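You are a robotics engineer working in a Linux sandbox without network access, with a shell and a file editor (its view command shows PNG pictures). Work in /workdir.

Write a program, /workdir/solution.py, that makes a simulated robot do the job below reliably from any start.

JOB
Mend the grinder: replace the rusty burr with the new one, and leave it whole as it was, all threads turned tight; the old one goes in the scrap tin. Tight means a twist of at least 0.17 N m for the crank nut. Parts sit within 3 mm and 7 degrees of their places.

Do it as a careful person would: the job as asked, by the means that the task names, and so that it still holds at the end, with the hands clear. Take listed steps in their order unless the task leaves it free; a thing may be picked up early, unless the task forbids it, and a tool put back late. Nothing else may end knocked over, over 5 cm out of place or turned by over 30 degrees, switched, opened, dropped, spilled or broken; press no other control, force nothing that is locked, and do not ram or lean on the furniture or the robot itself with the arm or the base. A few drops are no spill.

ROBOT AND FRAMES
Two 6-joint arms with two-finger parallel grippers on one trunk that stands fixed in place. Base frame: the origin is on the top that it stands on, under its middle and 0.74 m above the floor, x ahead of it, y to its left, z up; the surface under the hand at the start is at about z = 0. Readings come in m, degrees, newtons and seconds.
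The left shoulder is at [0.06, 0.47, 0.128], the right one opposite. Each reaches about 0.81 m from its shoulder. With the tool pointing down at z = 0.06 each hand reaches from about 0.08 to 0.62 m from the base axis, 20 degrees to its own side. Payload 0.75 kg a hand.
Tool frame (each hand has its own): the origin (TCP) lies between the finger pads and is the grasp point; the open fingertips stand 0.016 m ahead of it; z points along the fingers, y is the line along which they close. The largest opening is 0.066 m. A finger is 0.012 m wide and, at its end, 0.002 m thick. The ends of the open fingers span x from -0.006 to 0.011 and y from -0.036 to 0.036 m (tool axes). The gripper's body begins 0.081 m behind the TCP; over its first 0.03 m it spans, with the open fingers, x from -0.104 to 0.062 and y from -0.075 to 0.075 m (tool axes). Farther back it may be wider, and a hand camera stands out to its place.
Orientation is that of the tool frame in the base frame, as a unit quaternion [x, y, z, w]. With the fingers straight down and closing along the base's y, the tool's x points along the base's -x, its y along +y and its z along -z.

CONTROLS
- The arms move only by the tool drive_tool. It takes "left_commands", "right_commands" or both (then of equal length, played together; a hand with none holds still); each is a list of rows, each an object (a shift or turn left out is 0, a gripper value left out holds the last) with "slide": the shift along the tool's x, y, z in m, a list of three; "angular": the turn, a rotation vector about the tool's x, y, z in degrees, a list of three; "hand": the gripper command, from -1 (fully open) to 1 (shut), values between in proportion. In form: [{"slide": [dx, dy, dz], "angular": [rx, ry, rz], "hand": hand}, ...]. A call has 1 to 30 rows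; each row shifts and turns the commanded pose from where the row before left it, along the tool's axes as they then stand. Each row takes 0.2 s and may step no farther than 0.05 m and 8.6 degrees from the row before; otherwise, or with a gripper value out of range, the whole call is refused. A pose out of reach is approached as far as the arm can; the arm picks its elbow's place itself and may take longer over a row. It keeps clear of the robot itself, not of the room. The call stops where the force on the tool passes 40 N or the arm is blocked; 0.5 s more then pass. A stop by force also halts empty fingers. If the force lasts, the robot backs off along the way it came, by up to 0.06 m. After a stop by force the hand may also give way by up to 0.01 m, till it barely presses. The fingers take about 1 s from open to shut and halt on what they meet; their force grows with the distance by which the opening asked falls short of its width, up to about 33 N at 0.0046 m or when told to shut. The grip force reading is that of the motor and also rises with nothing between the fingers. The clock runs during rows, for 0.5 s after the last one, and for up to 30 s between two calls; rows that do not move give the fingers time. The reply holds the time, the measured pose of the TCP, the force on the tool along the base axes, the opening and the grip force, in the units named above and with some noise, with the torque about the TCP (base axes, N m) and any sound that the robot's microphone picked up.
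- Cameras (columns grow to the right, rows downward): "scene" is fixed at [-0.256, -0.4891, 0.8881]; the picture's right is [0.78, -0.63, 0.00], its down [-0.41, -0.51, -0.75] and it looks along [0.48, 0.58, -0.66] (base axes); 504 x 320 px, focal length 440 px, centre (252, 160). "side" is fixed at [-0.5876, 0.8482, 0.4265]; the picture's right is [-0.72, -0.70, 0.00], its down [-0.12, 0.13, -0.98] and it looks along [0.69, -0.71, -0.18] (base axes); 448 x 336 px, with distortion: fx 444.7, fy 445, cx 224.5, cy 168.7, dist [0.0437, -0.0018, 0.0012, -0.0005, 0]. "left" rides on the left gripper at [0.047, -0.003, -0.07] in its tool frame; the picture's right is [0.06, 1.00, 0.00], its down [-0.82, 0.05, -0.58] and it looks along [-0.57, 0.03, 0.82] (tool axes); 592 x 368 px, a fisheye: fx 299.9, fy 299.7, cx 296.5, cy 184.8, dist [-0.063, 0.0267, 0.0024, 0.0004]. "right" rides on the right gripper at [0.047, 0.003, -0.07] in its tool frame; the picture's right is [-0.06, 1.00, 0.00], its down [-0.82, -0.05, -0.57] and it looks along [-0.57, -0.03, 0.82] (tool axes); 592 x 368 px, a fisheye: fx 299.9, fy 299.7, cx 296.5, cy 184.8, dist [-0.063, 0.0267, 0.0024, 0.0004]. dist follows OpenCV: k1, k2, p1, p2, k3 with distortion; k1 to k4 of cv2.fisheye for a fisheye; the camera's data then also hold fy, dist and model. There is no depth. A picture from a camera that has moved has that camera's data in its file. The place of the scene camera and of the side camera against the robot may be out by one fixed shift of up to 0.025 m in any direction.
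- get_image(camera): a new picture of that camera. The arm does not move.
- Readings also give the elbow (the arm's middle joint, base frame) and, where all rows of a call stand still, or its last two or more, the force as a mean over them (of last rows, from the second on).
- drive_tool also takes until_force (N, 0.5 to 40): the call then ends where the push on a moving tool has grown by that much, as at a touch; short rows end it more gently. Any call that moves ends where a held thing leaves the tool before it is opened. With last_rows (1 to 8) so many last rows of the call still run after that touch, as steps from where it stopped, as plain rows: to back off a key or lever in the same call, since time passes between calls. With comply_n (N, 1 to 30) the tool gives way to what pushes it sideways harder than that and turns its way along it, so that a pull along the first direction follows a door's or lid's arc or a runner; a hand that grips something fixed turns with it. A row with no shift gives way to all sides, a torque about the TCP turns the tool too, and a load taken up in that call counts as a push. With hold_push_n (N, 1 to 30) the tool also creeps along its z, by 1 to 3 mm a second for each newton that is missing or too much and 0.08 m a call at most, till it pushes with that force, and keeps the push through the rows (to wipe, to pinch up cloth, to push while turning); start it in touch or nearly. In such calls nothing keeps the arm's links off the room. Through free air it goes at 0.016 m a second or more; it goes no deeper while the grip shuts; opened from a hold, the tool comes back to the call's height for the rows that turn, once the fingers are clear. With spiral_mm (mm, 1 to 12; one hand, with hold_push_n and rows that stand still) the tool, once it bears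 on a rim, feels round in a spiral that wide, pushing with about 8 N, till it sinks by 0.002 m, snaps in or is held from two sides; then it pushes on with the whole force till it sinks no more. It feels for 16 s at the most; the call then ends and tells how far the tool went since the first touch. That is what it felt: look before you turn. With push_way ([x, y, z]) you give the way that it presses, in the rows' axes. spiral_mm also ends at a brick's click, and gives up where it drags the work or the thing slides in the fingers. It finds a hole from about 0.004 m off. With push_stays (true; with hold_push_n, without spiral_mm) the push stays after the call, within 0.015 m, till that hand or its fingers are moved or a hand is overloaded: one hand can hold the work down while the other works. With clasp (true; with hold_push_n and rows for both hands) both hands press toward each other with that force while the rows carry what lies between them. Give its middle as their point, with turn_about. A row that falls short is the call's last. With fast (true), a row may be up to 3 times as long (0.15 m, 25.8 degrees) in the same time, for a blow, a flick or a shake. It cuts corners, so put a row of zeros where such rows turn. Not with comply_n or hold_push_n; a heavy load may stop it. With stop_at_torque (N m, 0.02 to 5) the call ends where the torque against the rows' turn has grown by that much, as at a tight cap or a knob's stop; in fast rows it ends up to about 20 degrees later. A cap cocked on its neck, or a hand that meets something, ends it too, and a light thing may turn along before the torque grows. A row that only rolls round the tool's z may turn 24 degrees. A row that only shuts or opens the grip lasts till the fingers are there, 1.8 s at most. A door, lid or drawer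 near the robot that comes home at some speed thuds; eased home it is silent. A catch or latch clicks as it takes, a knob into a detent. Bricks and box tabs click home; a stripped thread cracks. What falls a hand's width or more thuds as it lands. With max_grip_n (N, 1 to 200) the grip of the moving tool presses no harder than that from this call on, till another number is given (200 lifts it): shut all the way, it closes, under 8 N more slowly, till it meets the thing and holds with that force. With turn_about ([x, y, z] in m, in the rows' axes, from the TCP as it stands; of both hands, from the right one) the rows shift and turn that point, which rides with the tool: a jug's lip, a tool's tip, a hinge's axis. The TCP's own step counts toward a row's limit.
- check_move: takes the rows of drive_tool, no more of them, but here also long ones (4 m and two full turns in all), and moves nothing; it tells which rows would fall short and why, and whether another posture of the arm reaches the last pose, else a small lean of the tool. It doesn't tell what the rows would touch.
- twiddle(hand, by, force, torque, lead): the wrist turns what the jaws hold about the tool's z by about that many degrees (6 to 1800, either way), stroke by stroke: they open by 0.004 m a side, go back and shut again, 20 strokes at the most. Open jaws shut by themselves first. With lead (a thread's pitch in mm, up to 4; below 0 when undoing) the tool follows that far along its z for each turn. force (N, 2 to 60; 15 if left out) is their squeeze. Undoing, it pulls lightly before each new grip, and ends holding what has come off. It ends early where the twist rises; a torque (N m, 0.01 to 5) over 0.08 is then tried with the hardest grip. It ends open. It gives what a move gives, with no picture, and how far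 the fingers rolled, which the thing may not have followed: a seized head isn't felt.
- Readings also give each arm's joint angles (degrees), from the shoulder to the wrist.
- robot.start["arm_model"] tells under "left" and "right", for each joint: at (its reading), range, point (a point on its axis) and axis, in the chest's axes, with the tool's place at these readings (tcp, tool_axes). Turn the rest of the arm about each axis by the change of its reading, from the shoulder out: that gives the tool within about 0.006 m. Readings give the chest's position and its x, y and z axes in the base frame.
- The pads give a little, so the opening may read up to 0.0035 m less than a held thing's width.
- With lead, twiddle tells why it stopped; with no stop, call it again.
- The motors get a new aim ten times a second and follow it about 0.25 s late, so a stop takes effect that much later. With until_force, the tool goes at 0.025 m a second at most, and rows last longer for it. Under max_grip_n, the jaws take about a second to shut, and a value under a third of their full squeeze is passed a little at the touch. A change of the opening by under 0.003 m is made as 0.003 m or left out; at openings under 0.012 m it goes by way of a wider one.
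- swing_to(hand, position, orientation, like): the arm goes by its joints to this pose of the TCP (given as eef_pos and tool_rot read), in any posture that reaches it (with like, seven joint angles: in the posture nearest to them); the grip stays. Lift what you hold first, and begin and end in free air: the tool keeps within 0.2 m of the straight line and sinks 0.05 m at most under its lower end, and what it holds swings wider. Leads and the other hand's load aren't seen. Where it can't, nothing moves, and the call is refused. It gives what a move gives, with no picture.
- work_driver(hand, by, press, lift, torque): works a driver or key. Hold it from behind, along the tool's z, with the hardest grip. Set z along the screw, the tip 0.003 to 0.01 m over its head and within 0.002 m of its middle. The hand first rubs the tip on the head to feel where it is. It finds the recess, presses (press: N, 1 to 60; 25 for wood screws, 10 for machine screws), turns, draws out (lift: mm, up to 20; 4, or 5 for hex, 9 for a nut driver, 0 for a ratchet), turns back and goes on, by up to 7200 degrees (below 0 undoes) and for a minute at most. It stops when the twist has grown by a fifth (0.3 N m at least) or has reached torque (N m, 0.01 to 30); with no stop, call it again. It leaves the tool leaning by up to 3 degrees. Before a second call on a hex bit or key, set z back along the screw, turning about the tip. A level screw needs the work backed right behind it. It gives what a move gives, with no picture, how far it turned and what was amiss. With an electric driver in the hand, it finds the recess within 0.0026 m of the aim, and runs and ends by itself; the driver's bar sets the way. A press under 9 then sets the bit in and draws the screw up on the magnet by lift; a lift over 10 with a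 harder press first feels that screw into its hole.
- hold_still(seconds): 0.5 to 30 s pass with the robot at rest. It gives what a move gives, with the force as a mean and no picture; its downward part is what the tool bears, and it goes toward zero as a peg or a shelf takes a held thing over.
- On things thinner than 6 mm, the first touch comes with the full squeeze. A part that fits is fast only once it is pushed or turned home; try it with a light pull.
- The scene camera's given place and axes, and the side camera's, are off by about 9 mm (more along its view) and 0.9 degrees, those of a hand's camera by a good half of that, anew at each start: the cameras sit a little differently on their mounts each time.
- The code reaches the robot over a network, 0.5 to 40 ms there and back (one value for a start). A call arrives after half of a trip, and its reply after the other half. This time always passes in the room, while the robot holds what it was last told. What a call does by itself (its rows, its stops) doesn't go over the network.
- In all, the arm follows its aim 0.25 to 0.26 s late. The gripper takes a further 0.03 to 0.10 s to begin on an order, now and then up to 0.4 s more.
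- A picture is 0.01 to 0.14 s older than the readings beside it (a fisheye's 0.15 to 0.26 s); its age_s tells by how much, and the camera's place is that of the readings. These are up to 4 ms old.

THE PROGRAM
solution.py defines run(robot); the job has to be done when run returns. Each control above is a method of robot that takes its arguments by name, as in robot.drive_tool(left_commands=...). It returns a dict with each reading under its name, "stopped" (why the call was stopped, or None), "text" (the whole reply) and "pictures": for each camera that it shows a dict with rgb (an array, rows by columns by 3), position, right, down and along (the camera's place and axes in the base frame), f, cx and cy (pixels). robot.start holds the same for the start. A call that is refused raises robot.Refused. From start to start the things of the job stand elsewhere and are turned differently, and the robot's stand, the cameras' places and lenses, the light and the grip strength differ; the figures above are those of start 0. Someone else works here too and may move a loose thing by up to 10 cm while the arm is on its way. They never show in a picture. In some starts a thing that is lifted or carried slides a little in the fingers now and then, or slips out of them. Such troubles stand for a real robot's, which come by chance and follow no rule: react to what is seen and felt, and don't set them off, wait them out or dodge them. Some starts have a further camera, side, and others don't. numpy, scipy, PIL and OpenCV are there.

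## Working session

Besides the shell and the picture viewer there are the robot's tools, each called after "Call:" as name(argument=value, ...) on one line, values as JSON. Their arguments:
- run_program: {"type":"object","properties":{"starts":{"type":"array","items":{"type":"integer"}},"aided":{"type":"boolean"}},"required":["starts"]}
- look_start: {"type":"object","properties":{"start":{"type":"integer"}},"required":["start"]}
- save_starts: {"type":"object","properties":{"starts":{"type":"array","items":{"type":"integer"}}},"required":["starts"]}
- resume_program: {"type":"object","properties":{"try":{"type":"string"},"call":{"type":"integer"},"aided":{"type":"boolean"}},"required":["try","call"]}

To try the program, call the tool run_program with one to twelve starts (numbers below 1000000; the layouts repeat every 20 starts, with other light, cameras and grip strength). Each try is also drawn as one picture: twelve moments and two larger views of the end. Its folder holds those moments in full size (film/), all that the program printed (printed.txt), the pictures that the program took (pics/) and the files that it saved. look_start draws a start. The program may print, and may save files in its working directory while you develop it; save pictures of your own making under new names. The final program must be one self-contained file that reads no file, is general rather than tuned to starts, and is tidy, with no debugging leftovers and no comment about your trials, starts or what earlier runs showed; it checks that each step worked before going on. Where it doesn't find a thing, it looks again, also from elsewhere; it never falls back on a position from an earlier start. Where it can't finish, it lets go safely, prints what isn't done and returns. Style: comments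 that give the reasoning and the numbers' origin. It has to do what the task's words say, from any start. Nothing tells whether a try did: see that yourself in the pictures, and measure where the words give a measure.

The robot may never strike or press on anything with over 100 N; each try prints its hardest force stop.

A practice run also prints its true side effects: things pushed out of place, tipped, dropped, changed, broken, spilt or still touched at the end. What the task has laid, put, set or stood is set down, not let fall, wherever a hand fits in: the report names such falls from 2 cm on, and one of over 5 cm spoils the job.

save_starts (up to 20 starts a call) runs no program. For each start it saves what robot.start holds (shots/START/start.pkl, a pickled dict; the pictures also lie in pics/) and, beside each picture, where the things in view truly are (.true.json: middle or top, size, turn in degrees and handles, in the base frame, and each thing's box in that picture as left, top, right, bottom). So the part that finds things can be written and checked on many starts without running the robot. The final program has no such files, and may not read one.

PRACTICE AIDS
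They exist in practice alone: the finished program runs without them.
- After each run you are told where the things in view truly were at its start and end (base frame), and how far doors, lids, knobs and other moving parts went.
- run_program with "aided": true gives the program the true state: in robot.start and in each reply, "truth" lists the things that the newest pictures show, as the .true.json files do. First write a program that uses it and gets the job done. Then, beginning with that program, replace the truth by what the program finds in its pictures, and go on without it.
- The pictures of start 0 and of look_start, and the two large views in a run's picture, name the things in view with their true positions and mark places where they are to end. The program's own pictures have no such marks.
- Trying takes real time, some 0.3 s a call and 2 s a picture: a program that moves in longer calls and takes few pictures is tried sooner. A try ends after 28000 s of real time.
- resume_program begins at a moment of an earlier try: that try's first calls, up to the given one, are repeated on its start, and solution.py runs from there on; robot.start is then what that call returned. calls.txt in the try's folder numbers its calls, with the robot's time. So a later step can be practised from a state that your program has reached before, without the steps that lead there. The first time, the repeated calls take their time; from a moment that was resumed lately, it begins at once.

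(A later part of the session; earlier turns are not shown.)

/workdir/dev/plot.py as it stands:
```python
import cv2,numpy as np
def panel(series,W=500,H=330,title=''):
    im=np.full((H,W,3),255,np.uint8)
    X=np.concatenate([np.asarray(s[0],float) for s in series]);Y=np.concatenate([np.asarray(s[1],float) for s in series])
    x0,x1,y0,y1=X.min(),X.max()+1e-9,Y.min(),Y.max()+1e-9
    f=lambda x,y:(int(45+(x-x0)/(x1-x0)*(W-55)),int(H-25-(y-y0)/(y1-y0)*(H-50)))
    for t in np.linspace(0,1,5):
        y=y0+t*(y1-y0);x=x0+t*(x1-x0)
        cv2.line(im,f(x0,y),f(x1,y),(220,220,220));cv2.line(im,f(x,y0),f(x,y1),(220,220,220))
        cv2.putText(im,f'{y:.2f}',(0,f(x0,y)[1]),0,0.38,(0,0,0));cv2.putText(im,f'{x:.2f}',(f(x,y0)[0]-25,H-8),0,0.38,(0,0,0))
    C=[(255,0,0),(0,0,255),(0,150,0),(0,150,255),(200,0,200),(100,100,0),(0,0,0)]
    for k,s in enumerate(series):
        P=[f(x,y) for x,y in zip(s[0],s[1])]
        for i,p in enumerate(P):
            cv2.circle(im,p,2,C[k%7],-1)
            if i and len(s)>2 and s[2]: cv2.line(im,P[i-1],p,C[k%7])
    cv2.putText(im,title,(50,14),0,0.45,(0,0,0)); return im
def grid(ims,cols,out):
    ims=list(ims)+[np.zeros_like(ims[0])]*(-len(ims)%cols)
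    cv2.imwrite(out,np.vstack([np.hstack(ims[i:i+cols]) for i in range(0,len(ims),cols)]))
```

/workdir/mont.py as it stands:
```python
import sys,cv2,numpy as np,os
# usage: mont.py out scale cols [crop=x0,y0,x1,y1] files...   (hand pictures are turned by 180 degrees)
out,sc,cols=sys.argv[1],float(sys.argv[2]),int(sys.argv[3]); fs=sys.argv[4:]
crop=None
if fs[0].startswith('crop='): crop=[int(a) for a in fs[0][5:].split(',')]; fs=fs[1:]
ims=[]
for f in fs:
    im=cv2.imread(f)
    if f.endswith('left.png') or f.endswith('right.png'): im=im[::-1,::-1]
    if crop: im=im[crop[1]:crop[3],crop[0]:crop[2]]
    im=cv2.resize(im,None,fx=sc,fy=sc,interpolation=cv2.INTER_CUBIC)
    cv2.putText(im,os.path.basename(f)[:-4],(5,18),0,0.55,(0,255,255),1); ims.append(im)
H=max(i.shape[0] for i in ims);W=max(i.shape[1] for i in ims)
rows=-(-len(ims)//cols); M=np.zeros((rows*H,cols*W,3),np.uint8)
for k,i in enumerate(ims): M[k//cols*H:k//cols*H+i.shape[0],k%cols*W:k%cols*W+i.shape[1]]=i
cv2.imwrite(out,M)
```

```bash
cd /workdir; ls; ls runs; wc -l src/*.py dev/*.py; cat src/a_base.py src/b_vision.py
```

```text
dev
mont.py
pics
runs
shots
solution.py
src
start0
v
002_start0
003_start0
004_start0
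004_start4
005_start0
005_start4
006_start0
006_start4
007_start0
   88 src/a_base.py
  286 src/b_vision.py
   59 src/c_model.py
  175 src/d_hand.py
   53 dev/ba.py
   15 dev/cal.py
   25 dev/exp.py
   53 dev/fing.py
   19 dev/fing2.py
   41 dev/geo.py
   40 dev/kin.py
   26 dev/load.py
  110 dev/motion.py
   20 dev/plot.py
   12 dev/stats.py
   21 dev/t1.py
  139 dev/vis.py
 1182 total
import math
from collections import namedtuple

import cv2
import numpy as np
from scipy.optimize import least_squares, nnls
from scipy.spatial.transform import Rotation

MM = 0.001
DEG = math.pi / 180
UP = np.array([0.0, 0.0, 1.0])


class Trouble(Exception):
    """A step cannot be finished; the message says why."""


# ---------------------------------------------------------------- poses (4 x 4 matrices)

def rot(vector):
    return cv2.Rodrigues(np.asarray(vector, float))[0]


def rotvec(R):
    axis = np.array([R[2, 1] - R[1, 2], R[0, 2] - R[2, 0], R[1, 0] - R[0, 1]]) / 2
    sine, cosine = np.linalg.norm(axis), (np.trace(R) - 1) / 2
    if cosine < -0.9:
        return Rotation.from_matrix(R).as_rotvec()
    return axis if sine < 1e-9 else axis * math.atan2(sine, cosine) / sine


def pose(place=(0, 0, 0), R=None):
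    T = np.eye(4)
    T[:3, 3] = place
    if R is not None:
        T[:3, :3] = R
    return T


def upright(x, y, z, yaw=0.0):
    return pose((x, y, z), rot(yaw * UP))


def inv(T):
    return pose(-T[:3, :3].T @ T[:3, 3], T[:3, :3].T)


def apply(T, points):
    return np.asarray(points) @ T[:3, :3].T + T[:3, 3]


def gap(A, B):
    """Shift and turn, along the outer frame's axes, that take pose A to pose B."""
    return np.r_[B[:3, 3] - A[:3, 3], rotvec(B[:3, :3] @ A[:3, :3].T)]


def moved(T, step):
    return pose(T[:3, 3] + step[:3], rot(step[3:]) @ T[:3, :3])


def raised(T, height):
    return pose(height * UP) @ T


def yaw_of(T):
    return math.atan2(T[1, 0] - T[0, 1], T[0, 0] + T[1, 1])


def tilt_of(T):
    return math.acos(min(1.0, max(-1.0, T[2, 2])))


def wrap(angle, period=2 * math.pi):
    return (angle + period / 2) % period - period / 2


def way(angle):
    return np.array([math.cos(angle), math.sin(angle), 0.0])


def square_up(axes):
    u, _, v = np.linalg.svd(np.array(axes, float).T)
    return u @ v


def downward(heading, lean=0.0):
    """Fingers down, the hand camera looking toward heading, the fingers leaning that way."""
    return rot(heading * UP) @ rot([0, -lean, 0]) @ np.diag([-1.0, 1.0, -1.0])


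# ---------------------------------------------------------------- pictures

# Colour of each material as log(r/g), log(g/b) and log brightness, then their spreads, in a
# picture that is balanced on the table top.
COLOURS = {
    "table": ((0.12, 0.29, 5.10), (0.045, 0.07, 0.25)),
    "wood": ((0.44, 0.49, 4.60), (0.11, 0.16, 0.42)),
    "green": ((-0.50, 0.36, 3.75), (0.25, 0.18, 0.55)),
    "brass": ((0.33, 1.40, 4.30), (0.13, 0.40, 0.60)),
    "black": ((0.09, 0.10, 3.75), (0.09, 0.11, 0.42)),
    "red": ((1.35, 0.12, 4.20), (0.35, 0.18, 0.45)),
    "rust": ((0.48, 0.18, 3.70), (0.17, 0.13, 0.50)),
    "steel": ((0.06, 0.08, 5.00), (0.07, 0.09, 0.42)),
}


def sample(image, pixels):
    grid = np.asarray(pixels, np.float32).reshape(len(pixels), -1, 2)
    values = cv2.remap(image, grid[..., 0], grid[..., 1], cv2.INTER_LINEAR,
                       borderMode=cv2.BORDER_REPLICATE)
    return values.reshape(*np.shape(pixels)[:-1], *image.shape[2:])


class View:
    """One picture with its lens, and for each material how well each pixel matches it."""

    def __init__(self, picture):
        raw = np.asarray(picture["rgb"], np.float32)
        self.height, self.width = raw.shape[:2]
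        self.focal = np.array([picture["f"], picture.get("fy", picture["f"])])
        self.centre = np.array([picture["cx"], picture["cy"]])
        self.dist = np.asarray(picture.get("dist", np.zeros(5)), float)
        self.fisheye = picture.get("model") == "fisheye"
        self.T = pose(picture["position"],
                      square_up([picture["right"], picture["down"], picture["along"]]))
        self.rgb = cv2.GaussianBlur(raw, (0, 0), 0.6)
        logs = np.log(self.rgb + 8)
        colour = np.dstack([logs[..., 0] - logs[..., 1], logs[..., 1] - logs[..., 2],
                            np.log(self.rgb.mean(2) + 8)])
        table = np.float32(COLOURS["table"][0])
        on_table = (np.abs(colour - table) < (0.13, 0.14, 0.45)).all(2) & (raw.max(2) < 252)
        if on_table.mean() > 0.04:
            colour -= np.median(colour[on_table], 0) - table
        self.colour = colour
        like = {name: np.exp(-0.5 * (((colour - np.float32(mean)) / np.float32(spread)) ** 2)
                             .sum(2)) / np.float32(np.prod(spread))
                for name, (mean, spread) in COLOURS.items()}
        total = sum(like.values()) + 0.02
        self.like = {name: value / total for name, value in like.items()}
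        self.hidden = np.zeros(raw.shape[:2], np.uint8)

    def project(self, points):
        """Pixels of points given in the camera's frame."""
        X, k = np.asarray(points, float), self.dist
        if self.fisheye:
            r = np.hypot(X[..., 0], X[..., 1]) + 1e-12
            t = np.minimum(np.arctan2(r, X[..., 2]), 1.5)
            t2 = t * t
            bent = t * (1 + t2 * (k[0] + t2 * (k[1] + t2 * (k[2] + t2 * k[3]))))
            return X[..., :2] * (bent / r)[..., None] * self.focal + self.centre
        xy = X[..., :2] / np.maximum(X[..., 2:], 1e-3)
        r2 = np.minimum((xy ** 2).sum(-1, keepdims=True), 2)
        return xy * (1 + r2 * (k[0] + r2 * k[1])) * self.focal + self.centre

    def rays(self, pixels):
        """Unit rays in the camera's frame."""
        xy, k = (np.asarray(pixels, float) - self.centre) / self.focal, self.dist
        t = r = np.linalg.norm(xy, axis=-1, keepdims=True) + 1e-12
        for _ in range(6):
            t2 = t * t
            higher = t2 * (k[2] + t2 * k[3]) if self.fisheye else 0
            t = r / (1 + t2 * (k[0] + t2 * (k[1] + higher)))
        if not self.fisheye:
            t = np.arctan(t)
        return np.concatenate([xy / r * np.sin(t), np.cos(t)], -1)

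    def shows(self, pixels, margin=4):
        inside = ((pixels > margin) & (pixels < (self.width - 1 - margin,
                                                 self.height - 1 - margin))).all(-1)
        return inside & (sample(self.hidden, pixels) == 0)


# ---------------------------------------------------------------- solids and their outlines

class Lathe:
    """A profile of (radius, height) points in mm, swept round an upright axis."""

    def __init__(self, stuff, profile, rims=None, at=(0, 0)):
        self.stuff, self.profile = stuff, np.array(profile, float) * MM
        self.rims = range(len(profile)) if rims is None else rims
        self.at = np.array([*at, 0]) * MM

    def hit(self, eye, rays):
        o, (dx, dy, dz) = eye - self.at, rays.T
        best = np.full(len(rays), np.inf)
        with np.errstate(divide="ignore", invalid="ignore"):
            for (r0, z0), (r1, z1) in zip(self.profile[:-1], self.profile[1:]):
                if z0 == z1:
                    t = (z0 - o[2]) / dz
                    r = np.hypot(o[0] + t * dx, o[1] + t * dy)
                    best = np.where((t > 0) & (t < best) & ((r - r0) * (r - r1) <= 0), t, best)
                    continue
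                slope = (r1 - r0) / (z1 - z0)
                r = r0 + slope * (o[2] - z0)
                a = dx * dx + dy * dy - (slope * dz) ** 2
                b = o[0] * dx + o[1] * dy - r * slope * dz
                root = np.sqrt(b * b - a * (o[0] ** 2 + o[1] ** 2 - r * r))
                for t in ((-b - root) / a, (-b + root) / a):
                    z = o[2] + t * dz
                    best = np.where((t > 0) & (t < best) & ((z - z0) * (z - z1) <= 0), t, best)
        return best

    def edges(self, eye, step):
        """Points and tangents of the rims, and of the flanks where the sight grazes them."""
        o, points, tangents = eye - self.at, [np.zeros((0, 3))], [np.zeros((0, 3))]
        for r, z in self.profile[list(self.rims)]:
            a = np.linspace(0, 2 * np.pi, max(16, int(2 * np.pi * r / step)), endpoint=False)
            points.append(np.c_[r * np.cos(a), r * np.sin(a), np.full(len(a), z)])
            tangents.append(np.c_[-np.sin(a), np.cos(a), 0 * a])
        for (r0, z0), (r1, z1) in zip(self.profile[:-1], self.profile[1:]):
            if abs(z1 - z0) < 2 * MM:
                continue
            graze = (r0 + (r1 - r0) / (z1 - z0) * (o[2] - z0)) / (math.hypot(*o[:2]) + 1e-9)
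            if abs(graze) > 0.98:
                continue
            count = max(1, int(abs(z1 - z0) / step))
            for side in (-1, 1):
                out = way(math.atan2(o[1], o[0]) + side * math.acos(graze))
                a, b = r0 * out + z0 * UP, r1 * out + z1 * UP
                points.append(a + np.outer((np.arange(count) + 0.5) / count, b - a))
                tangents.append(np.tile((b - a) / np.linalg.norm(b - a), (count, 1)))
        return np.vstack(points) + self.at, np.vstack(tangents)


class Box:
    """A block between the given x, y and z limits in mm."""

    def __init__(self, stuff, x, y, z):
        self.stuff = stuff
        self.low, self.high = np.array([x, y, z], float).T * MM

    def hit(self, eye, rays):
        with np.errstate(divide="ignore", invalid="ignore"):
            a, b = (self.low - eye) / rays, (self.high - eye) / rays
        near, far = np.minimum(a, b).max(1), np.maximum(a, b).min(1)
        return np.where((near <= far) & (near > 0), near, np.inf)

    def edges(self, eye, step):
        points, tangents = [], []
        for i, j, k in ((0, 1, 2), (1, 2, 0), (2, 0, 1)):
            length = self.high[i] - self.low[i]
            count = int(length / step)
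            for a in (self.low, self.high):
                for b in (self.low, self.high):
                    line = np.zeros((count, 3))
                    line[:, i] = self.low[i] + (np.arange(count) + 0.5) / max(count, 1) * length
                    line[:, j], line[:, k] = a[j], b[k]
                    points.append(line)
                    tangents.append(np.tile(np.eye(3)[i], (count, 1)))
        return np.vstack(points), np.vstack(tangents)


def cast(items, rays):
    """Depth and index (-1: none) of the first of the (solid, pose) items that each ray meets."""
    depths = np.array([solid.hit(inv(T)[:3, 3], rays @ T[:3, :3]) for solid, T in items])
    first = depths.min(0)
    return first, np.where(np.isfinite(first), depths.argmin(0), -1)


# Edge points in the camera's frame, their pixels, outward normals and the material within.
Outline = namedtuple("Outline", "points pixels normals stuff")


def normals_of(view, points, tangents):
    pixels = view.project(points)
    along = view.project(points + 1e-4 * tangents) - pixels
    along /= np.linalg.norm(along, axis=1, keepdims=True) + 1e-12
    return pixels, np.c_[along[:, 1], -along[:, 0]]


def outline(view, solids, T, others=(), spacing=5):
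    """Visible edges of solids at pose T where the material changes; others may hide them."""
    eye = inv(T)[:3, 3]
    step = spacing * np.linalg.norm(eye - centre_of(solids)) / view.focal[0]
    found = [solid.edges(eye, step) for solid in solids]
    owner = np.concatenate([np.full(len(points), i) for i, (points, _) in enumerate(found)])
    points = apply(T, np.vstack([points for points, _ in found]))
    pixels, normals = normals_of(view, points, np.vstack([t for _, t in found]) @ T[:3, :3].T)
    keep = view.shows(pixels)
    owner, points, pixels, normals = owner[keep], points[keep], pixels[keep], normals[keep]
    items = [(solid, T) for solid in solids] + list(others)
    depth, index = cast(items, view.rays(np.vstack([pixels, pixels + normals, pixels - normals])))
    depth, (_, ahead, behind) = depth[:len(pixels)], np.split(index, 3)
    flip = (ahead == owner) & (behind != owner)
    normals[flip] *= -1
    inner, outer = np.where(flip, ahead, behind), np.where(flip, behind, ahead)
    stuff = np.array([solid.stuff for solid, _ in items] + ["none"])
    keep = ((depth > np.linalg.norm(points, axis=1) - 4 * MM) & (inner == owner)
            & (stuff[inner] != stuff[outer]))
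    return Outline(points[keep], pixels[keep], normals[keep], stuff[inner][keep])


def centre_of(solids):
    first = solids[0]
    if isinstance(first, Box):
        return (first.low + first.high) / 2
    return first.at + first.profile[:, 1].mean() * UP


# ---------------------------------------------------------------- fitting outlines to a picture

def find_edges(view, edge, reach):
    """How far along each normal the material ends (pixels), and how sure that is (0 to 1)."""
    s = np.arange(-reach - 2, reach + 2.01, 0.5)
    across = np.c_[-edge.normals[:, 1], edge.normals[:, 0]]
    grid = (edge.pixels[:, None, None] + s[None, :, None, None] * edge.normals[:, None, None]
            + np.array([-1, 0, 1])[None, None, :, None] * across[:, None, None])
    rgb = sample(view.rgb, grid).mean(2)
    like = np.zeros(rgb.shape[:2])
    for stuff in set(edge.stuff):
        mine = edge.stuff == stuff
        like[mine] = sample(view.like[stuff], grid[mine]).mean(2)
    change = np.linalg.norm(rgb[:, 2:] - rgb[:, :-2], axis=2)[:, 2:-2]
    inner, s = change[:, 1:-1], s[4:-4]
    contrast = inner / (rgb.mean(2)[:, 4:-4] + 20)
    score = (((inner >= change[:, :-2]) & (inner > change[:, 2:]))
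             * np.clip(like[:, :-8] - like[:, 8:], 0, 1) * np.minimum(contrast / 0.12, 1)
             * (1 + 0.3 * np.minimum(contrast, 1)) * (1 - 0.3 * (s / reach) ** 2))
    rows, best = np.arange(len(score)), score.argmax(1)
    a, b, c = (change[rows, best + i] for i in range(3))
    score = score[rows, best]
    return (s[best] + np.clip(0.25 * (a - c) / np.minimum(a - 2 * b + c, -1e-6), -0.5, 0.5),
            np.minimum(score / 0.5, 1) * (score > 0.12))


def best_shift(view, edge, reach):
    """The shift in pixels that lays an outline best over its materials."""
    steps = np.arange(-reach, reach + 1, 2.0)
    shifts = np.stack(np.meshgrid(steps, steps), -1).reshape(-1, 2)
    total = np.zeros(len(shifts))
    for stuff in set(edge.stuff):
        mine = np.flatnonzero(edge.stuff == stuff)
        some = mine[::max(1, len(mine) // 60)]
        like = cv2.GaussianBlur(view.like[stuff], (0, 0), 1.5)
        at, out = edge.pixels[some][:, None] + shifts, 3 * edge.normals[some][:, None]
        total += len(mine) ** 0.5 * (sample(like, at - out) - sample(like, at + out)).mean(0)
    return shifts[total.argmax()]


# A fitted pose, its information matrix (shift and turn in the thing's own axes), the share of
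# the outline that the picture bears out, and the number of such points.
Fit = namedtuple("Fit", "T info share count")
NO_FIT = Fit(np.eye(4), np.zeros((6, 6)), 0.0, 0)


def fit(view, outline_at, guess, spread, pivot=(0, 0, 0), shift=0, reaches=(9, 6, 4, 3, 2, 2)):
    """Moves a pose (in the camera's frame) till its outline lies on the picture's edges.

    spread is how far the guess is trusted, as shifts and turns about pivot in the thing's own
    axes; with shift, the outline is first sought that many pixels round the guess.
    """
    about = pose(pivot)
    start = T = guess @ about
    prior = np.diag(1 / np.square(spread))
    for reach in ([None] if shift else []) + list(reaches):
        edge = outline_at(T @ inv(about))
        if len(edge.pixels) < 12:
            return NO_FIT
        slope = np.stack([((view.project(edge.points + 1e-5 * axis) - edge.pixels)
                           * edge.normals).sum(1) / 1e-5 for axis in T[:3, :3].T], 1)
        J = np.c_[slope, np.cross(apply(inv(T), edge.points), slope)]
        if reach is None:
            off, sure, reach = edge.normals @ best_shift(view, edge, shift), 1.0, 1000
        else:
            off, sure = find_edges(view, edge, reach)
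        back, step = gap(np.eye(4), inv(T) @ start), np.zeros(6)
        for _ in range(5):
            # Neighbouring points share their errors, so each counts as good to one pixel.
            weight = sure / (1 + ((off - J @ step) / max(0.5, reach / 4)) ** 2)
            info = J.T @ (J * weight[:, None])
            step = np.linalg.solve(info + prior, J.T @ (weight * off) + prior @ back)
        T = T @ moved(np.eye(4), step)
    good = (sure > 0) & (np.abs(off - J @ step) < 1.2)
    return Fit(T @ inv(about), info, good.mean(), int(good.sum()))
```

```bash
cd /workdir; cat src/c_model.py src/d_hand.py; cat dev/load.py dev/exp.py solution.py
```

```text
# ---------------------------------------------------------------- the grinder and the fingers

BODY = [
    Box("wood", (-60.2, 60.2), (-60.2, 60.2), (89.2, 97)),
    Box("wood", (-54.5, 54.5), (-54.5, 54.5), (10, 89.2)),
    Box("wood", (-60.8, 60.8), (-77, 77), (0, 10)),
    Lathe("black", [(32, 97), (32, 106.5), (26, 106.5)], rims=[0, 1]),
]
HOPPER = [
    Lathe("green", [(29.1, 107), (29.1, 119.5), (50.2, 151), (50.2, 152), (47.7, 152),
                    (25.5, 119.5)], rims=[0, 2, 3]),
    Lathe("green", [(10.9, 138), (10.9, 169), (5, 169)], rims=[0, 1]),
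    Box("green", (-3.5, 3.5), (-44, 44), (142, 147)),
]
CRANK = [
    Lathe("black", [(10.9, 169), (10.9, 181), (4, 181)], rims=[0, 1]),
    Box("black", (-6.9, 6.9), (-89, 0), (169.5, 174)),
    Lathe("wood", [(7, 174), (7, 181.1), (12.9, 189), (12.9, 203.9), (10.6, 207.5), (7, 209),
                   (0, 209)], rims=range(6), at=(0, -82.2)),
]
NUT = [Lathe("brass", [(7.1, 181), (7.1, 186.7), (12.5, 186.7), (12.5, 195), (3.2, 195)],
             rims=[0, 2, 3])]


def finger_edges(width):
    """Three straight outline edges of each finger, as (side, from, to) in the tool frame."""
    for side in (-1, 1):
        near, far = (np.array([x * MM, side * width / 2, 16 * MM]) for x in (9.6, -0.8))
        yield side, far + 55 * MM * np.array([-0.37, side * 0.10, -1]), far
        yield side, far, near
        yield side, near, near + 22 * MM * np.array([0.20, side * 0.43, -1])


def finger_outline(view, width, T):
    points, tangents = [], []
    for side, a, b in finger_edges(width):
        share = np.linspace(0.12, 0.88, max(8, int(np.linalg.norm(b - a) / (1.5 * MM))))
        points.append(a + np.outer(share, b - a))
        tangents.append(np.tile(side * (b - a), (len(share), 1)))
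    points = apply(T, np.vstack(points))
    pixels, normals = normals_of(view, points, np.vstack(tangents) @ T[:3, :3].T)
    keep = view.shows(pixels)
    return Outline(points[keep], pixels[keep], normals[keep], np.full(keep.sum(), "black"))


def hide_fingers(view, width, T):
    """Marks the pixels that the fingers and their carriers cover."""
    for side in (-1, 1):
        corners = np.array([(-27, 7, -54), (-0.8, 0, 16), (9.6, 0, 16), (13.6, 8.6, -4),
                            (17, 30, -20), (18, 70, -22), (-27, 90, -54)]) * (MM, side * MM, MM)
        corners[:, 1] += side * width / 2
        rim = np.vstack([np.linspace(a, b, 10) for a, b in zip(corners, np.roll(corners, -1, 0))])
        shape = [np.round(view.project(apply(T, rim))).astype(np.int32)]
        cv2.fillPoly(view.hidden, shape, 1)
        cv2.polylines(view.hidden, shape, True, 1, 7)
    view.hidden[view.rays(np.dstack(np.meshgrid(np.arange(view.width), np.arange(view.height))))
                [..., 2] < 0.47] = 1


# ---------------------------------------------------------------- one arm and its camera

JOINTS = [0, 1, 3, 4, 5, 6]
# Friction lets each joint stand anywhere within this band round its command (measured by
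# running the joints slowly to and fro).
PLAY = np.array([0.72, 1.45, 1.2, 0.35, 0.5, 0.65]) * DEG
OPEN = 0.066


class Hand:
    """An arm. Its poses are true ones: the readings plus joint offsets found by its camera."""

    def __init__(self, robot, side):
        self.robot, self.side = robot, side
        model, chest = robot.start["arm_model"][side], np.array(robot.start["chest position"])
        self.at = np.radians(model["at"])[JOINTS]
        self.limits = np.radians(model["range"])[JOINTS]
        self.points = np.array(model["point"])[JOINTS] + chest
        self.axes = np.array(model["axis"])[JOINTS]
        self.axes /= np.linalg.norm(self.axes, axis=1, keepdims=True)
        self.tool = pose(np.array(model["tcp"]) + chest, square_up(model["tool_axes"]))
        self.shoulder = self.points[1]
        self.offset = np.zeros(6)
        self.sightings = []
        self.read(robot.start)
        self.forget_command()
        self.home = self.q.copy()
        view = View(robot.start["pictures"][side])
        self.eye = inv(self.T) @ view.T
        self.find_fingers(view)

    def fk(self, q):
        """Tool pose and Jacobian at joint angles q."""
        T, axes, points = np.eye(4), [], []
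        for axis, point, angle in zip(self.axes, self.points, q - self.at):
            axes.append(T[:3, :3] @ axis)
            points.append(apply(T, point))
            R = rot(axis * angle)
            T = T @ pose(point - R @ point, R)
        T, axes = T @ self.tool, np.array(axes)
        return T, np.vstack([np.cross(axes, T[:3, 3] - np.array(points)).T, axes.T])

    def ik(self, T, q):
        """Joint readings near q that bring the tool truly to T, or None."""
        q = q + self.offset
        for _ in range(40):
            now, J = self.fk(q)
            error = gap(now, T)
            if np.abs(error).max() < 5e-6:
                return q - self.offset
            step = np.linalg.solve(J.T @ J + 1e-6 * np.eye(6), J.T @ error)
            q = q + step * min(1, 0.4 / np.abs(step).max())
            q[2] = max(q[2], 3 * DEG)
        return None

    @property
    def T(self):
        return self.fk(self.q + self.offset)[0]

    def read(self, reply):
        side = self.side
        told = pose(reply[side + "_eef_pos"],
                    Rotation.from_quat(reply[side + "_tool_rot"]).as_matrix())
        q = np.radians(reply[side + "_joint angles"])[JOINTS]
        # Angles come in steps of 0.1 degree, the place in steps of 0.1 mm: blend the two.
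        T, J = self.fk(q)
        weight = np.repeat([1 / 1e-4, 1 / 1.2e-3], 3)
        A = J * weight[:, None]
        self.q = q + np.linalg.solve(A.T @ A + np.eye(6) / 8e-4 ** 2, A.T @ (gap(T, told) * weight))
        self.width = reply[side + "_gripper_width"]
        self.force = np.array(reply[side + "_wrist_force"])
        self.reply = reply
        return reply

    def forget_command(self):
        """After a call that moved the arm by itself, its command is about where it stands."""
        self.command, self.sag = self.q.copy(), np.zeros(6)

    def send(self, commands, rest=0, **options):
        """Drives through joint commands, then stands still for rest rows."""
        rows, before = [], self.fk(self.command)[0]
        for q in commands:
            after = self.fk(q)[0]
            step = inv(before) @ after
            rows.append({"slide": step[:3, 3].tolist(),
                         "angular": (rotvec(step[:3, :3]) / DEG).tolist()})
            before = after
        reply = self.read(self.robot.drive_tool(**{self.side + "_commands": rows + [{}] * rest},
                                                **options))
        if reply["stopped"]:
            self.forget_command()
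        elif commands:
            self.command = commands[-1].copy()
        return reply

    def follow(self, path, **options):
        """Runs through joint readings, leading each joint by half its play the way it turns."""
        for first in range(0, len(path), 28):
            start, last, command = self.q, self.q, self.command
            sense, commands = np.zeros(6), []
            for q in path[first:first + 28]:
                turns = np.abs(q - last) > 0.1 * DEG
                sense = np.where(turns, np.sign(q - last), sense)
                command = np.where(turns, q + self.sag + 0.85 * sense * PLAY / 2, command)
                last = np.where(turns, q, last)
                commands.append(command)
            reply = self.send(commands, **options)
            if reply["stopped"]:
                break
            slid = (sense != 0) & (np.abs(self.q - start) > 0.3 * DEG)
            lag = self.command - self.q - 0.85 * sense * PLAY / 2
            self.sag += slid * 0.5 * (lag - self.sag)
        return reply

    def line(self, T, step=0.015, **options):
        """Moves the tool straight to T."""
        start, q, path = self.T, self.q, []
        whole = gap(start, T)
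        count = max(1, math.ceil(np.linalg.norm(whole[:3]) / step),
                    math.ceil(np.linalg.norm(whole[3:]) / (5 * DEG)))
        for i in range(1, count + 1):
            q = self.ik(moved(start, whole * i / count), q)
            if q is None:
                raise Trouble(f"the {self.side} arm cannot reach {np.round(T[:3, 3], 3)}")
            path.append(q)
        return self.follow(path, **options)

    def settle(self, T, within=0.5 * MM, tries=8):
        """Creeps onto T, by choice with the joints that friction already lets slide that way."""
        weight = np.array([1, 1, 0.5, 0.08, 0.08, 0.08])
        for _ in range(tries):
            now, J = self.fk(self.q + self.offset)
            error = gap(now, T)
            if (math.hypot(*error[:2]) < within and abs(error[2]) < 3 * within
                    and np.linalg.norm(error[3:]) < 0.8 * DEG):
                return True
            A, lag = J * weight[:, None], self.command - self.q - self.sag
            lever = np.linalg.norm(A, axis=0)
            slack = np.maximum(0, 0.4 - np.r_[lag / PLAY, -lag / PLAY])
            cost = np.diag(np.tile(lever, 2) * (0.12 + 0.7 * slack))
            both = nnls(np.vstack([np.c_[A, -A], cost]), np.r_[error * weight, np.zeros(12)])[0]
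            step = both[:6] - both[6:]
            jump = np.sign(step) * np.maximum(0, 0.275 * PLAY - np.sign(step) * lag)
            step = np.clip((np.abs(step) * lever > 0.2 * MM) * (step + jump), -2 * DEG, 2 * DEG)
            self.send([self.command + step])
        return False

    def jaws(self, width, **options):
        rows = [{"hand": float(np.clip(1 - 2 * width / OPEN, -1, 1))}]
        return self.read(self.robot.drive_tool(**{self.side + "_commands": rows}, **options))

    def look(self):
        """A picture taken at rest, with the camera's true place and the fingers masked out."""
        self.read(self.robot.hold_still(seconds=0.5))
        view = View(self.robot.get_image(camera=self.side)["pictures"][self.side])
        view.T = self.T @ self.eye
        hide_fingers(view, self.width, inv(self.eye))
        return view

    def find_fingers(self, view):
        """Finds how the camera sits on the hand, from the open fingers' outline."""
        guess = inv(self.eye)
        edge = finger_outline(view, self.width, guess)
        steps = np.arange(-22, 23, 2.0) * MM
        shifts = np.stack(np.meshgrid(steps, steps, steps), -1).reshape(-1, 3)
        black = cv2.GaussianBlur(view.like["black"], (0, 0), 3)
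        at, out = view.project(edge.points[::3, None] + shifts), 5 * edge.normals[::3, None]
        best = shifts[(sample(black, at - out) - sample(black, at + out)).mean(0).argmax()]
        found = fit(view, lambda T: finger_outline(view, self.width, T), pose(best) @ guess,
                    [5 * MM] * 3 + [0.35 * DEG, 0.15 * DEG, 0.35 * DEG], pivot=(0, 0, 0.01))
        if found.share > 0.8:
            self.eye = inv(found.T)
        return found.share > 0.8
import glob,pickle,sys
import numpy as np
np.set_printoptions(suppress=True,precision=2,linewidth=200)
exec(compile(''.join(open(f).read() for f in sorted(glob.glob('/workdir/src/*.py'))),'core','exec'))
from plot import grid
def draw(view,sets,s=2,crop=None,gain=1,text=None):
    im=cv2.resize(np.clip(view.rgb[:,:,::-1]*gain,0,255).astype(np.uint8),None,fx=s,fy=s,interpolation=cv2.INTER_CUBIC)
    for uv,c in sets:
        for u in uv: cv2.circle(im,tuple(np.round(((u+0.5)*s-0.5)*8).astype(int)),8,c,-1,cv2.LINE_AA,3)
    if view.fisheye: im=im[::-1,::-1]
    if crop: im=im[int(crop[1]*s):int(crop[3]*s),int(crop[0]*s):int(crop[2]*s)]
    im=np.ascontiguousarray(im)
    if text: cv2.putText(im,text,(3,14),0,0.5,(0,255,255),1)
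    return im
def marks(view,edge):
    if len(edge.pixels)==0: return []
    off,sure=find_edges(view,edge,2); g=(sure>0)&(np.abs(off)<1.2)
    return [(edge.pixels[g],(255,255,0)),(edge.pixels[~g],(255,0,255))]
def shots(path,cam=None):
    L=pickle.load(open(path+'/log.pkl','rb')); out=[]; last=L[0][2]
    for n,k,r in L:
        if n=='note' : continue
        if 'left_eef_pos' in r: last=r
        if n=='get_image' and (cam is None or k['camera']==cam): out.append((View(r['pictures'][k['camera']]),last,k['camera'],r.get('truth')))
    return L[0][2],out
def read_pose(r,cam): return pose(r[cam+'_eef_pos'],Rotation.from_quat(r[cam+'_tool_rot']).as_matrix())
from load import *
import os
class Log:
    def __init__(s,robot):
        s.robot=robot; s.start=robot.start; s.Refused=robot.Refused; s.log=[('start',{},robot.start)]; s.f=open('out.txt','w')
    def __getattr__(s,n):
        def f(**k):
            r=getattr(s.robot,n)(**k); s.log.append((n,k,r)); return r
        return f
    def say(s,*a): print(f'[{len(s.log)-1}]',*a,file=s.f,flush=True)
    def save(s): pickle.dump(s.log,open('log.pkl','wb'))
def extra(r):
    return ' | '.join(l for l in r['text'].split('\n') if not l.startswith(('t:','left','right','chest')))
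def mmdeg(g): return np.r_[g[:3]*1000,g[3:]/DEG]
def truth(r,name):
    t=[t for t in r['truth'] if t['name']==name and 'centre' in t]
    return (t[0]['centre'],t[0].get('yaw'),t[0].get('tilt')) if t else None
def observe(h,G,solids,held=(),shift=0,say=print):
    v=h.look(); others=[(s,inv(h.eye)@T) for sol,T in held for s in sol]
    f=fit(v,lambda T:outline(v,solids,T,others),inv(v.T)@G,[.01]*3+[3*DEG]*3,pivot=(0,0,.14),shift=shift,reaches=(14,9,6,4,3,2,2) if shift else (6,4,3,2,2))
    true=G@inv(f.T)@inv(h.eye); e=gap(h.T,true); say('obs',mmdeg(e),round(f.share,2),f.count)
    if f.share>0.5:
        _,J=h.fk(h.q+h.offset); W=np.diag([1/.0003**2]*3+[1/.003**2]*3)
        h.offset=h.offset+np.linalg.solve(J.T@W@J+np.eye(6)/(1.5*DEG if shift else .3*DEG)**2,J.T@W@e)
    return v,f
import sys; sys.path.insert(0,'/workdir/dev')
from exp import *
def run(robot):
    R=Log(robot)
    try: main(R)
    finally: R.save()
def main(R):
    say=R.say
    g=np.array(truth(R.start,'crank nut')[0]); g[2]=0; G=pose(g)
    side='left' if g[1]>0.01 or (abs(g[1])<0.01 and R.start['left_eef_pos'][1]<0.4) else 'right'; s=1 if side=='left' else -1
    h=Hand(R,side); H=-90*s*DEG; ALL=BODY+HOPPER+CRANK+NUT
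    def tr(*names):
        r=R.get_image(camera='scene'); say('truth',[(n,truth(r,n)) for n in names])
    h.line(pose([0.25,0.25*s,0.30],downward(H/2)),0.03)
    h.line(pose(g+[0,.06*s,.25],downward(H))); observe(h,G,ALL,shift=40,say=say)
    h.line(pose(g+[0,.02*s,.23],downward(H))); observe(h,G,ALL,say=say)
    h.jaws(0.045)
    T=pose(g+[0,0,.197],downward(H)); h.line(T,0.008); observe(h,G,ALL,say=say); h.settle(T); say(mmdeg(gap(T,h.T)),h.force)
    r=h.jaws(0); say('shut',h.width,r[side+'_gripper_force'],h.force); observe(h,G,ALL,say=say); tr('crank nut')
    for k in range(8):
        r=h.read(R.twiddle(hand=side,by=-360,force=30,lead=-1.0)); h.forget_command()
        say('tw',r['t'],mmdeg(gap(T,h.T)),h.width,h.force,r['stopped'],extra(r)); h.look(); tr('crank nut','grinder crank')
        if h.width<0.026: break
```

```bash
cd /workdir; cat runs/007_start0/out.txt; ls runs/007_start0 runs/007_start0/pics runs/007_start0/film; cat runs/007_start0/calls.txt | cut -c1-200 | tail -30
```

```text
[4] obs [ 3.74  1.91 -1.95  1.38 -1.48  0.9 ] 0.93 372
[7] obs [ 0.45 -0.14 -0.21 -0.06  0.07  0.05] 0.94 357
[11] obs [ 0.17 -0.29  0.55  0.16 -0.13  0.1 ] 0.9 287
[15] [ 0.03  0.2   0.26 -0.19 -0.22  0.31] [ 3.  -7.   1.5]
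[16] shut 0.0238 32.9 [ 2.3 -8.1  1.3]
[18] obs [-0.14 -0.01 -0.    0.31  0.02 -0.02] 0.92 272
[19] truth [('crank nut', ([0.245, 0.1, 0.189], -90.0, 0))]
[20] tw 88.2 [   0.18   -1.16   -2.87   -0.55   -0.64 -156.87] 0.0661 [-0.9  0.8 -0.6] None fingers rolled: -157.0 | strokes: 5
[23] truth [('crank nut', ([0.245, 0.1, 0.189], 66.0, 0)), ('grinder crank', ([0.245, 0.058, 0.189], -90.0, 1))]
[24] tw 155.1 [   0.56   -2.48   -6.54   -2.05   -1.04 -156.18] 0.0661 [ 0.4 -3.7  2.1] None fingers rolled: -3.0 | strokes: 3
[27] truth [('crank nut', ([0.245, 0.1, 0.189], 67.0, 0)), ('grinder crank', ([0.245, 0.058, 0.188], -90.0, 1))]
[28] tw 225.8 [   0.47   -2.97   -6.55   -3.32   -1.14 -155.69] 0.0661 [ 0.5 -1.3  2.7] None fingers rolled: -3.0 | strokes: 3
[31] truth [('crank nut', ([0.245, 0.1, 0.189], 69.0, 0)), ('grinder crank', ([0.248, 0.058, 0.188], -85.0, 1))]
[32] tw 294.7 [   1.13   -3.75   -3.27   -4.65   -0.79 -155.53] 0.0661 [ 1.7 -3.2  1.9] None fingers rolled: -3.0 | strokes: 3
[35] truth [('crank nut', ([0.245, 0.1, 0.189], 70.0, 0)), ('grinder crank', ([0.248, 0.058, 0.188], -85.0, 1))]
[36] tw 374.2 [   1.84   -3.73   -4.95   -5.46   -0.67 -154.93] 0.0214 [ 2.2 -3.5  3.7] the arm has no room for the strokes fingers rolled: -2.0 | strokes: 3 | stopped: the arm has no room for the strokes
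[39] truth [('crank nut', ([0.245, 0.1, 0.189], 70.0, 0)), ('grinder crank', ([0.248, 0.058, 0.188], -86.0, 1))]
runs/007_start0:
calls.txt
film
film.png
log.pkl
out.txt
pics
printed.txt
solution.py

runs/007_start0/film:
00_0s.png
01_5s.png
02_17s.png
03_18s.png
04_88s.png
05_155s.png
06_156s.png
07_227s.png
08_295s.png
09_296s.png
10_375s.png
11_375s.png

runs/007_start0/pics:
000_left.json
000_left.png
000_right.json
000_right.png
000_scene.json
000_scene.png
000_side.json
000_side.png
005_left.json
005_left.png
008_left.json
008_left.png
013_left.json
013_left.png
021_left.json
021_left.png
022_scene.json
022_scene.png
026_left.json
026_left.png
027_scene.json
027_scene.png
031_left.json
031_left.png
032_scene.json
032_scene.png
036_left.json
036_left.png
037_scene.json
037_scene.png
041_left.json
041_left.png
042_scene.json
042_scene.png
046_left.json
046_left.png
047_scene.json
047_scene.png
10 12.4 s hold_still
11 12.4 s get_image
12 13.3 s drive_tool
13 14.0 s drive_tool
14 14.7 s drive_tool
15 15.4 s drive_tool
16 16.6 s drive_tool
17 17.6 s hold_still
18 17.6 s get_image
19 17.8 s get_image
20 88.2 s twiddle
21 89.2 s hold_still
22 89.2 s get_image
23 89.4 s get_image
24 155.1 s twiddle
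25 156.1 s hold_still
26 156.1 s get_image
27 156.3 s get_image
28 225.8 s twiddle
29 226.8 s hold_still
30 226.8 s get_image
31 226.9 s get_image
32 294.7 s twiddle
33 295.7 s hold_still
34 295.7 s get_image
35 295.8 s get_image
36 374.2 s twiddle
37 375.2 s hold_still
38 375.2 s get_image
39 375.3 s get_image
```

View /workdir/runs/007_start0/film.png

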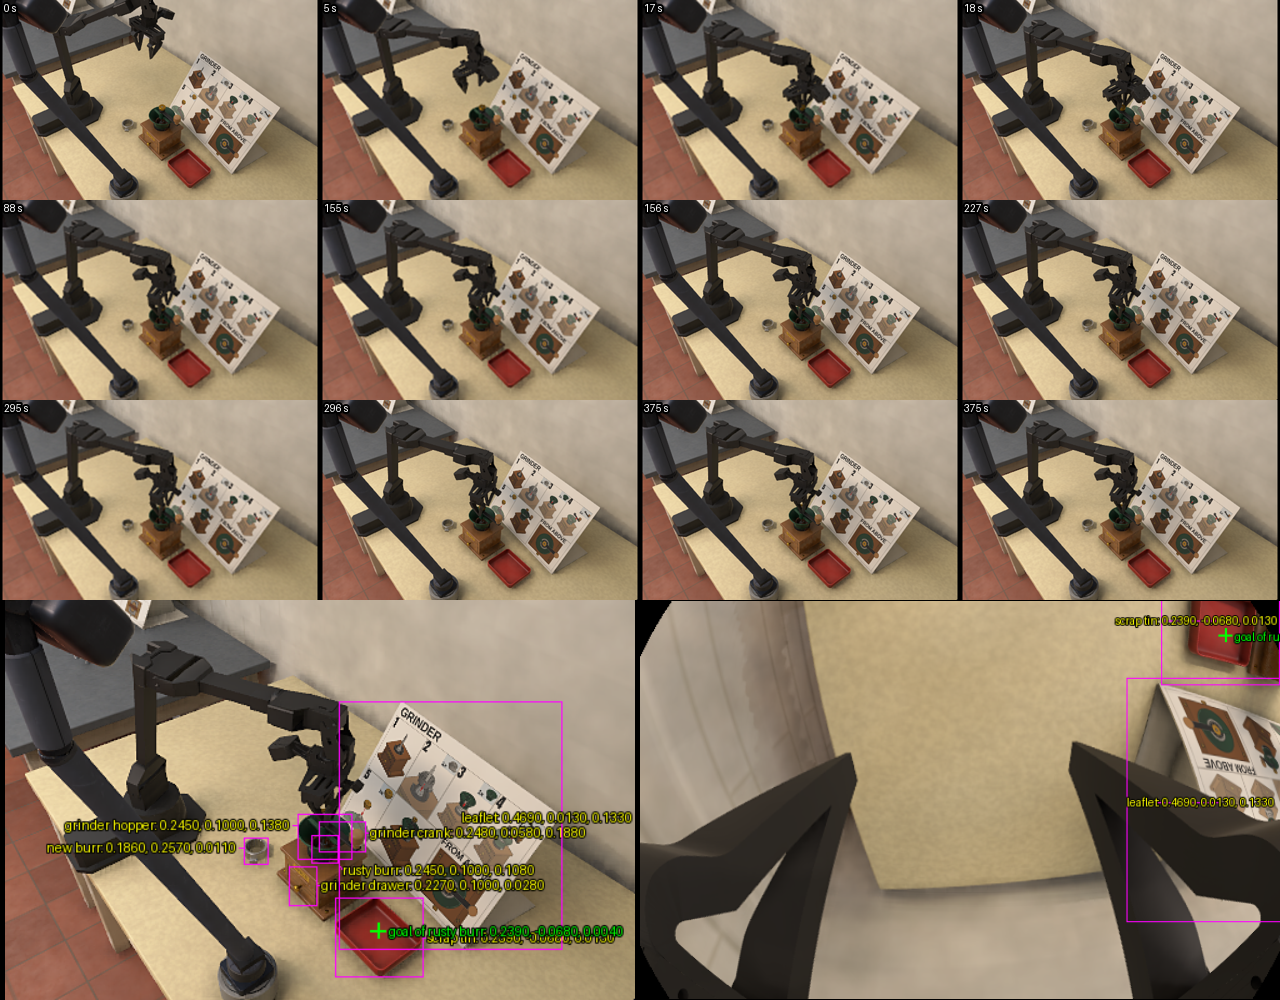

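```bash
cd /workdir; P=runs/007_start0/pics; python3 mont.py v/a.png 1 3 $P/013_left.png $P/021_left.png $P/026_left.png $P/031_left.png $P/036_left.png $P/046_left.png; cat shots/0/pics/*scene.true.json | head -80
```

```text
{"time_s": 0.0, "things": [{"name": "new burr", "centre": [0.186, 0.257, 0.011], "size": [0.064, 0.05, 0.022], "yaw": 46.0, "tilt": 0, "foot_top_z": [0.0, 0.022], "box": [191, 190, 210, 211]}, {"name": "grinder hopper", "centre": [0.245, 0.1, 0.138], "size": [0.101, 0.101, 0.062], "yaw": -90.0, "tilt": 0, "foot_top_z": [0.107, 0.169], "box": [234, 170, 277, 207]}, {"name": "grinder crank", "centre": [0.245, 0.058, 0.189], "size": [0.106, 0.026, 0.04], "yaw": -90.0, "tilt": 0, "foot_top_z": [0.169, 0.209], "box": [251, 176, 286, 202]}, {"name": "crank nut", "centre": [0.245, 0.1, 0.188], "size": [0.025, 0.025, 0.014], "yaw": -90.0, "tilt": 0, "foot_top_z": [0.181, 0.195], "box": [250, 167, 261, 177]}, {"name": "rusty burr", "centre": [0.245, 0.1, 0.108], "size": [0.064, 0.05, 0.022], "yaw": -90.0, "tilt": 0, "foot_top_z": [0.097, 0.119], "box": [245, 188, 266, 210]}, {"name": "scrap tin", "top": [0.239, -0.068, 0.004], "size": [0.124, 0.104], "yaw": 89.0}, {"name": "grinder drawer", "centre": [0.227, 0.1, 0.028], "handles": [[0.178, 0.1, 0.034]], "moves": "slides", "axis": [-1.0, 0.0, 0.0], "now": 0.0, "shut_open": [0.0, 0.065], "box": [227, 213, 249, 244]}, {"name": "leaflet", "centre": [0.469, 0.013, 0.133], "size": [0.42, 0.193, 0.265], "yaw": -97.0, "tilt": 0, "foot_top_z": [0.0, 0.265], "box": [267, 81, 445, 279]}]}
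```

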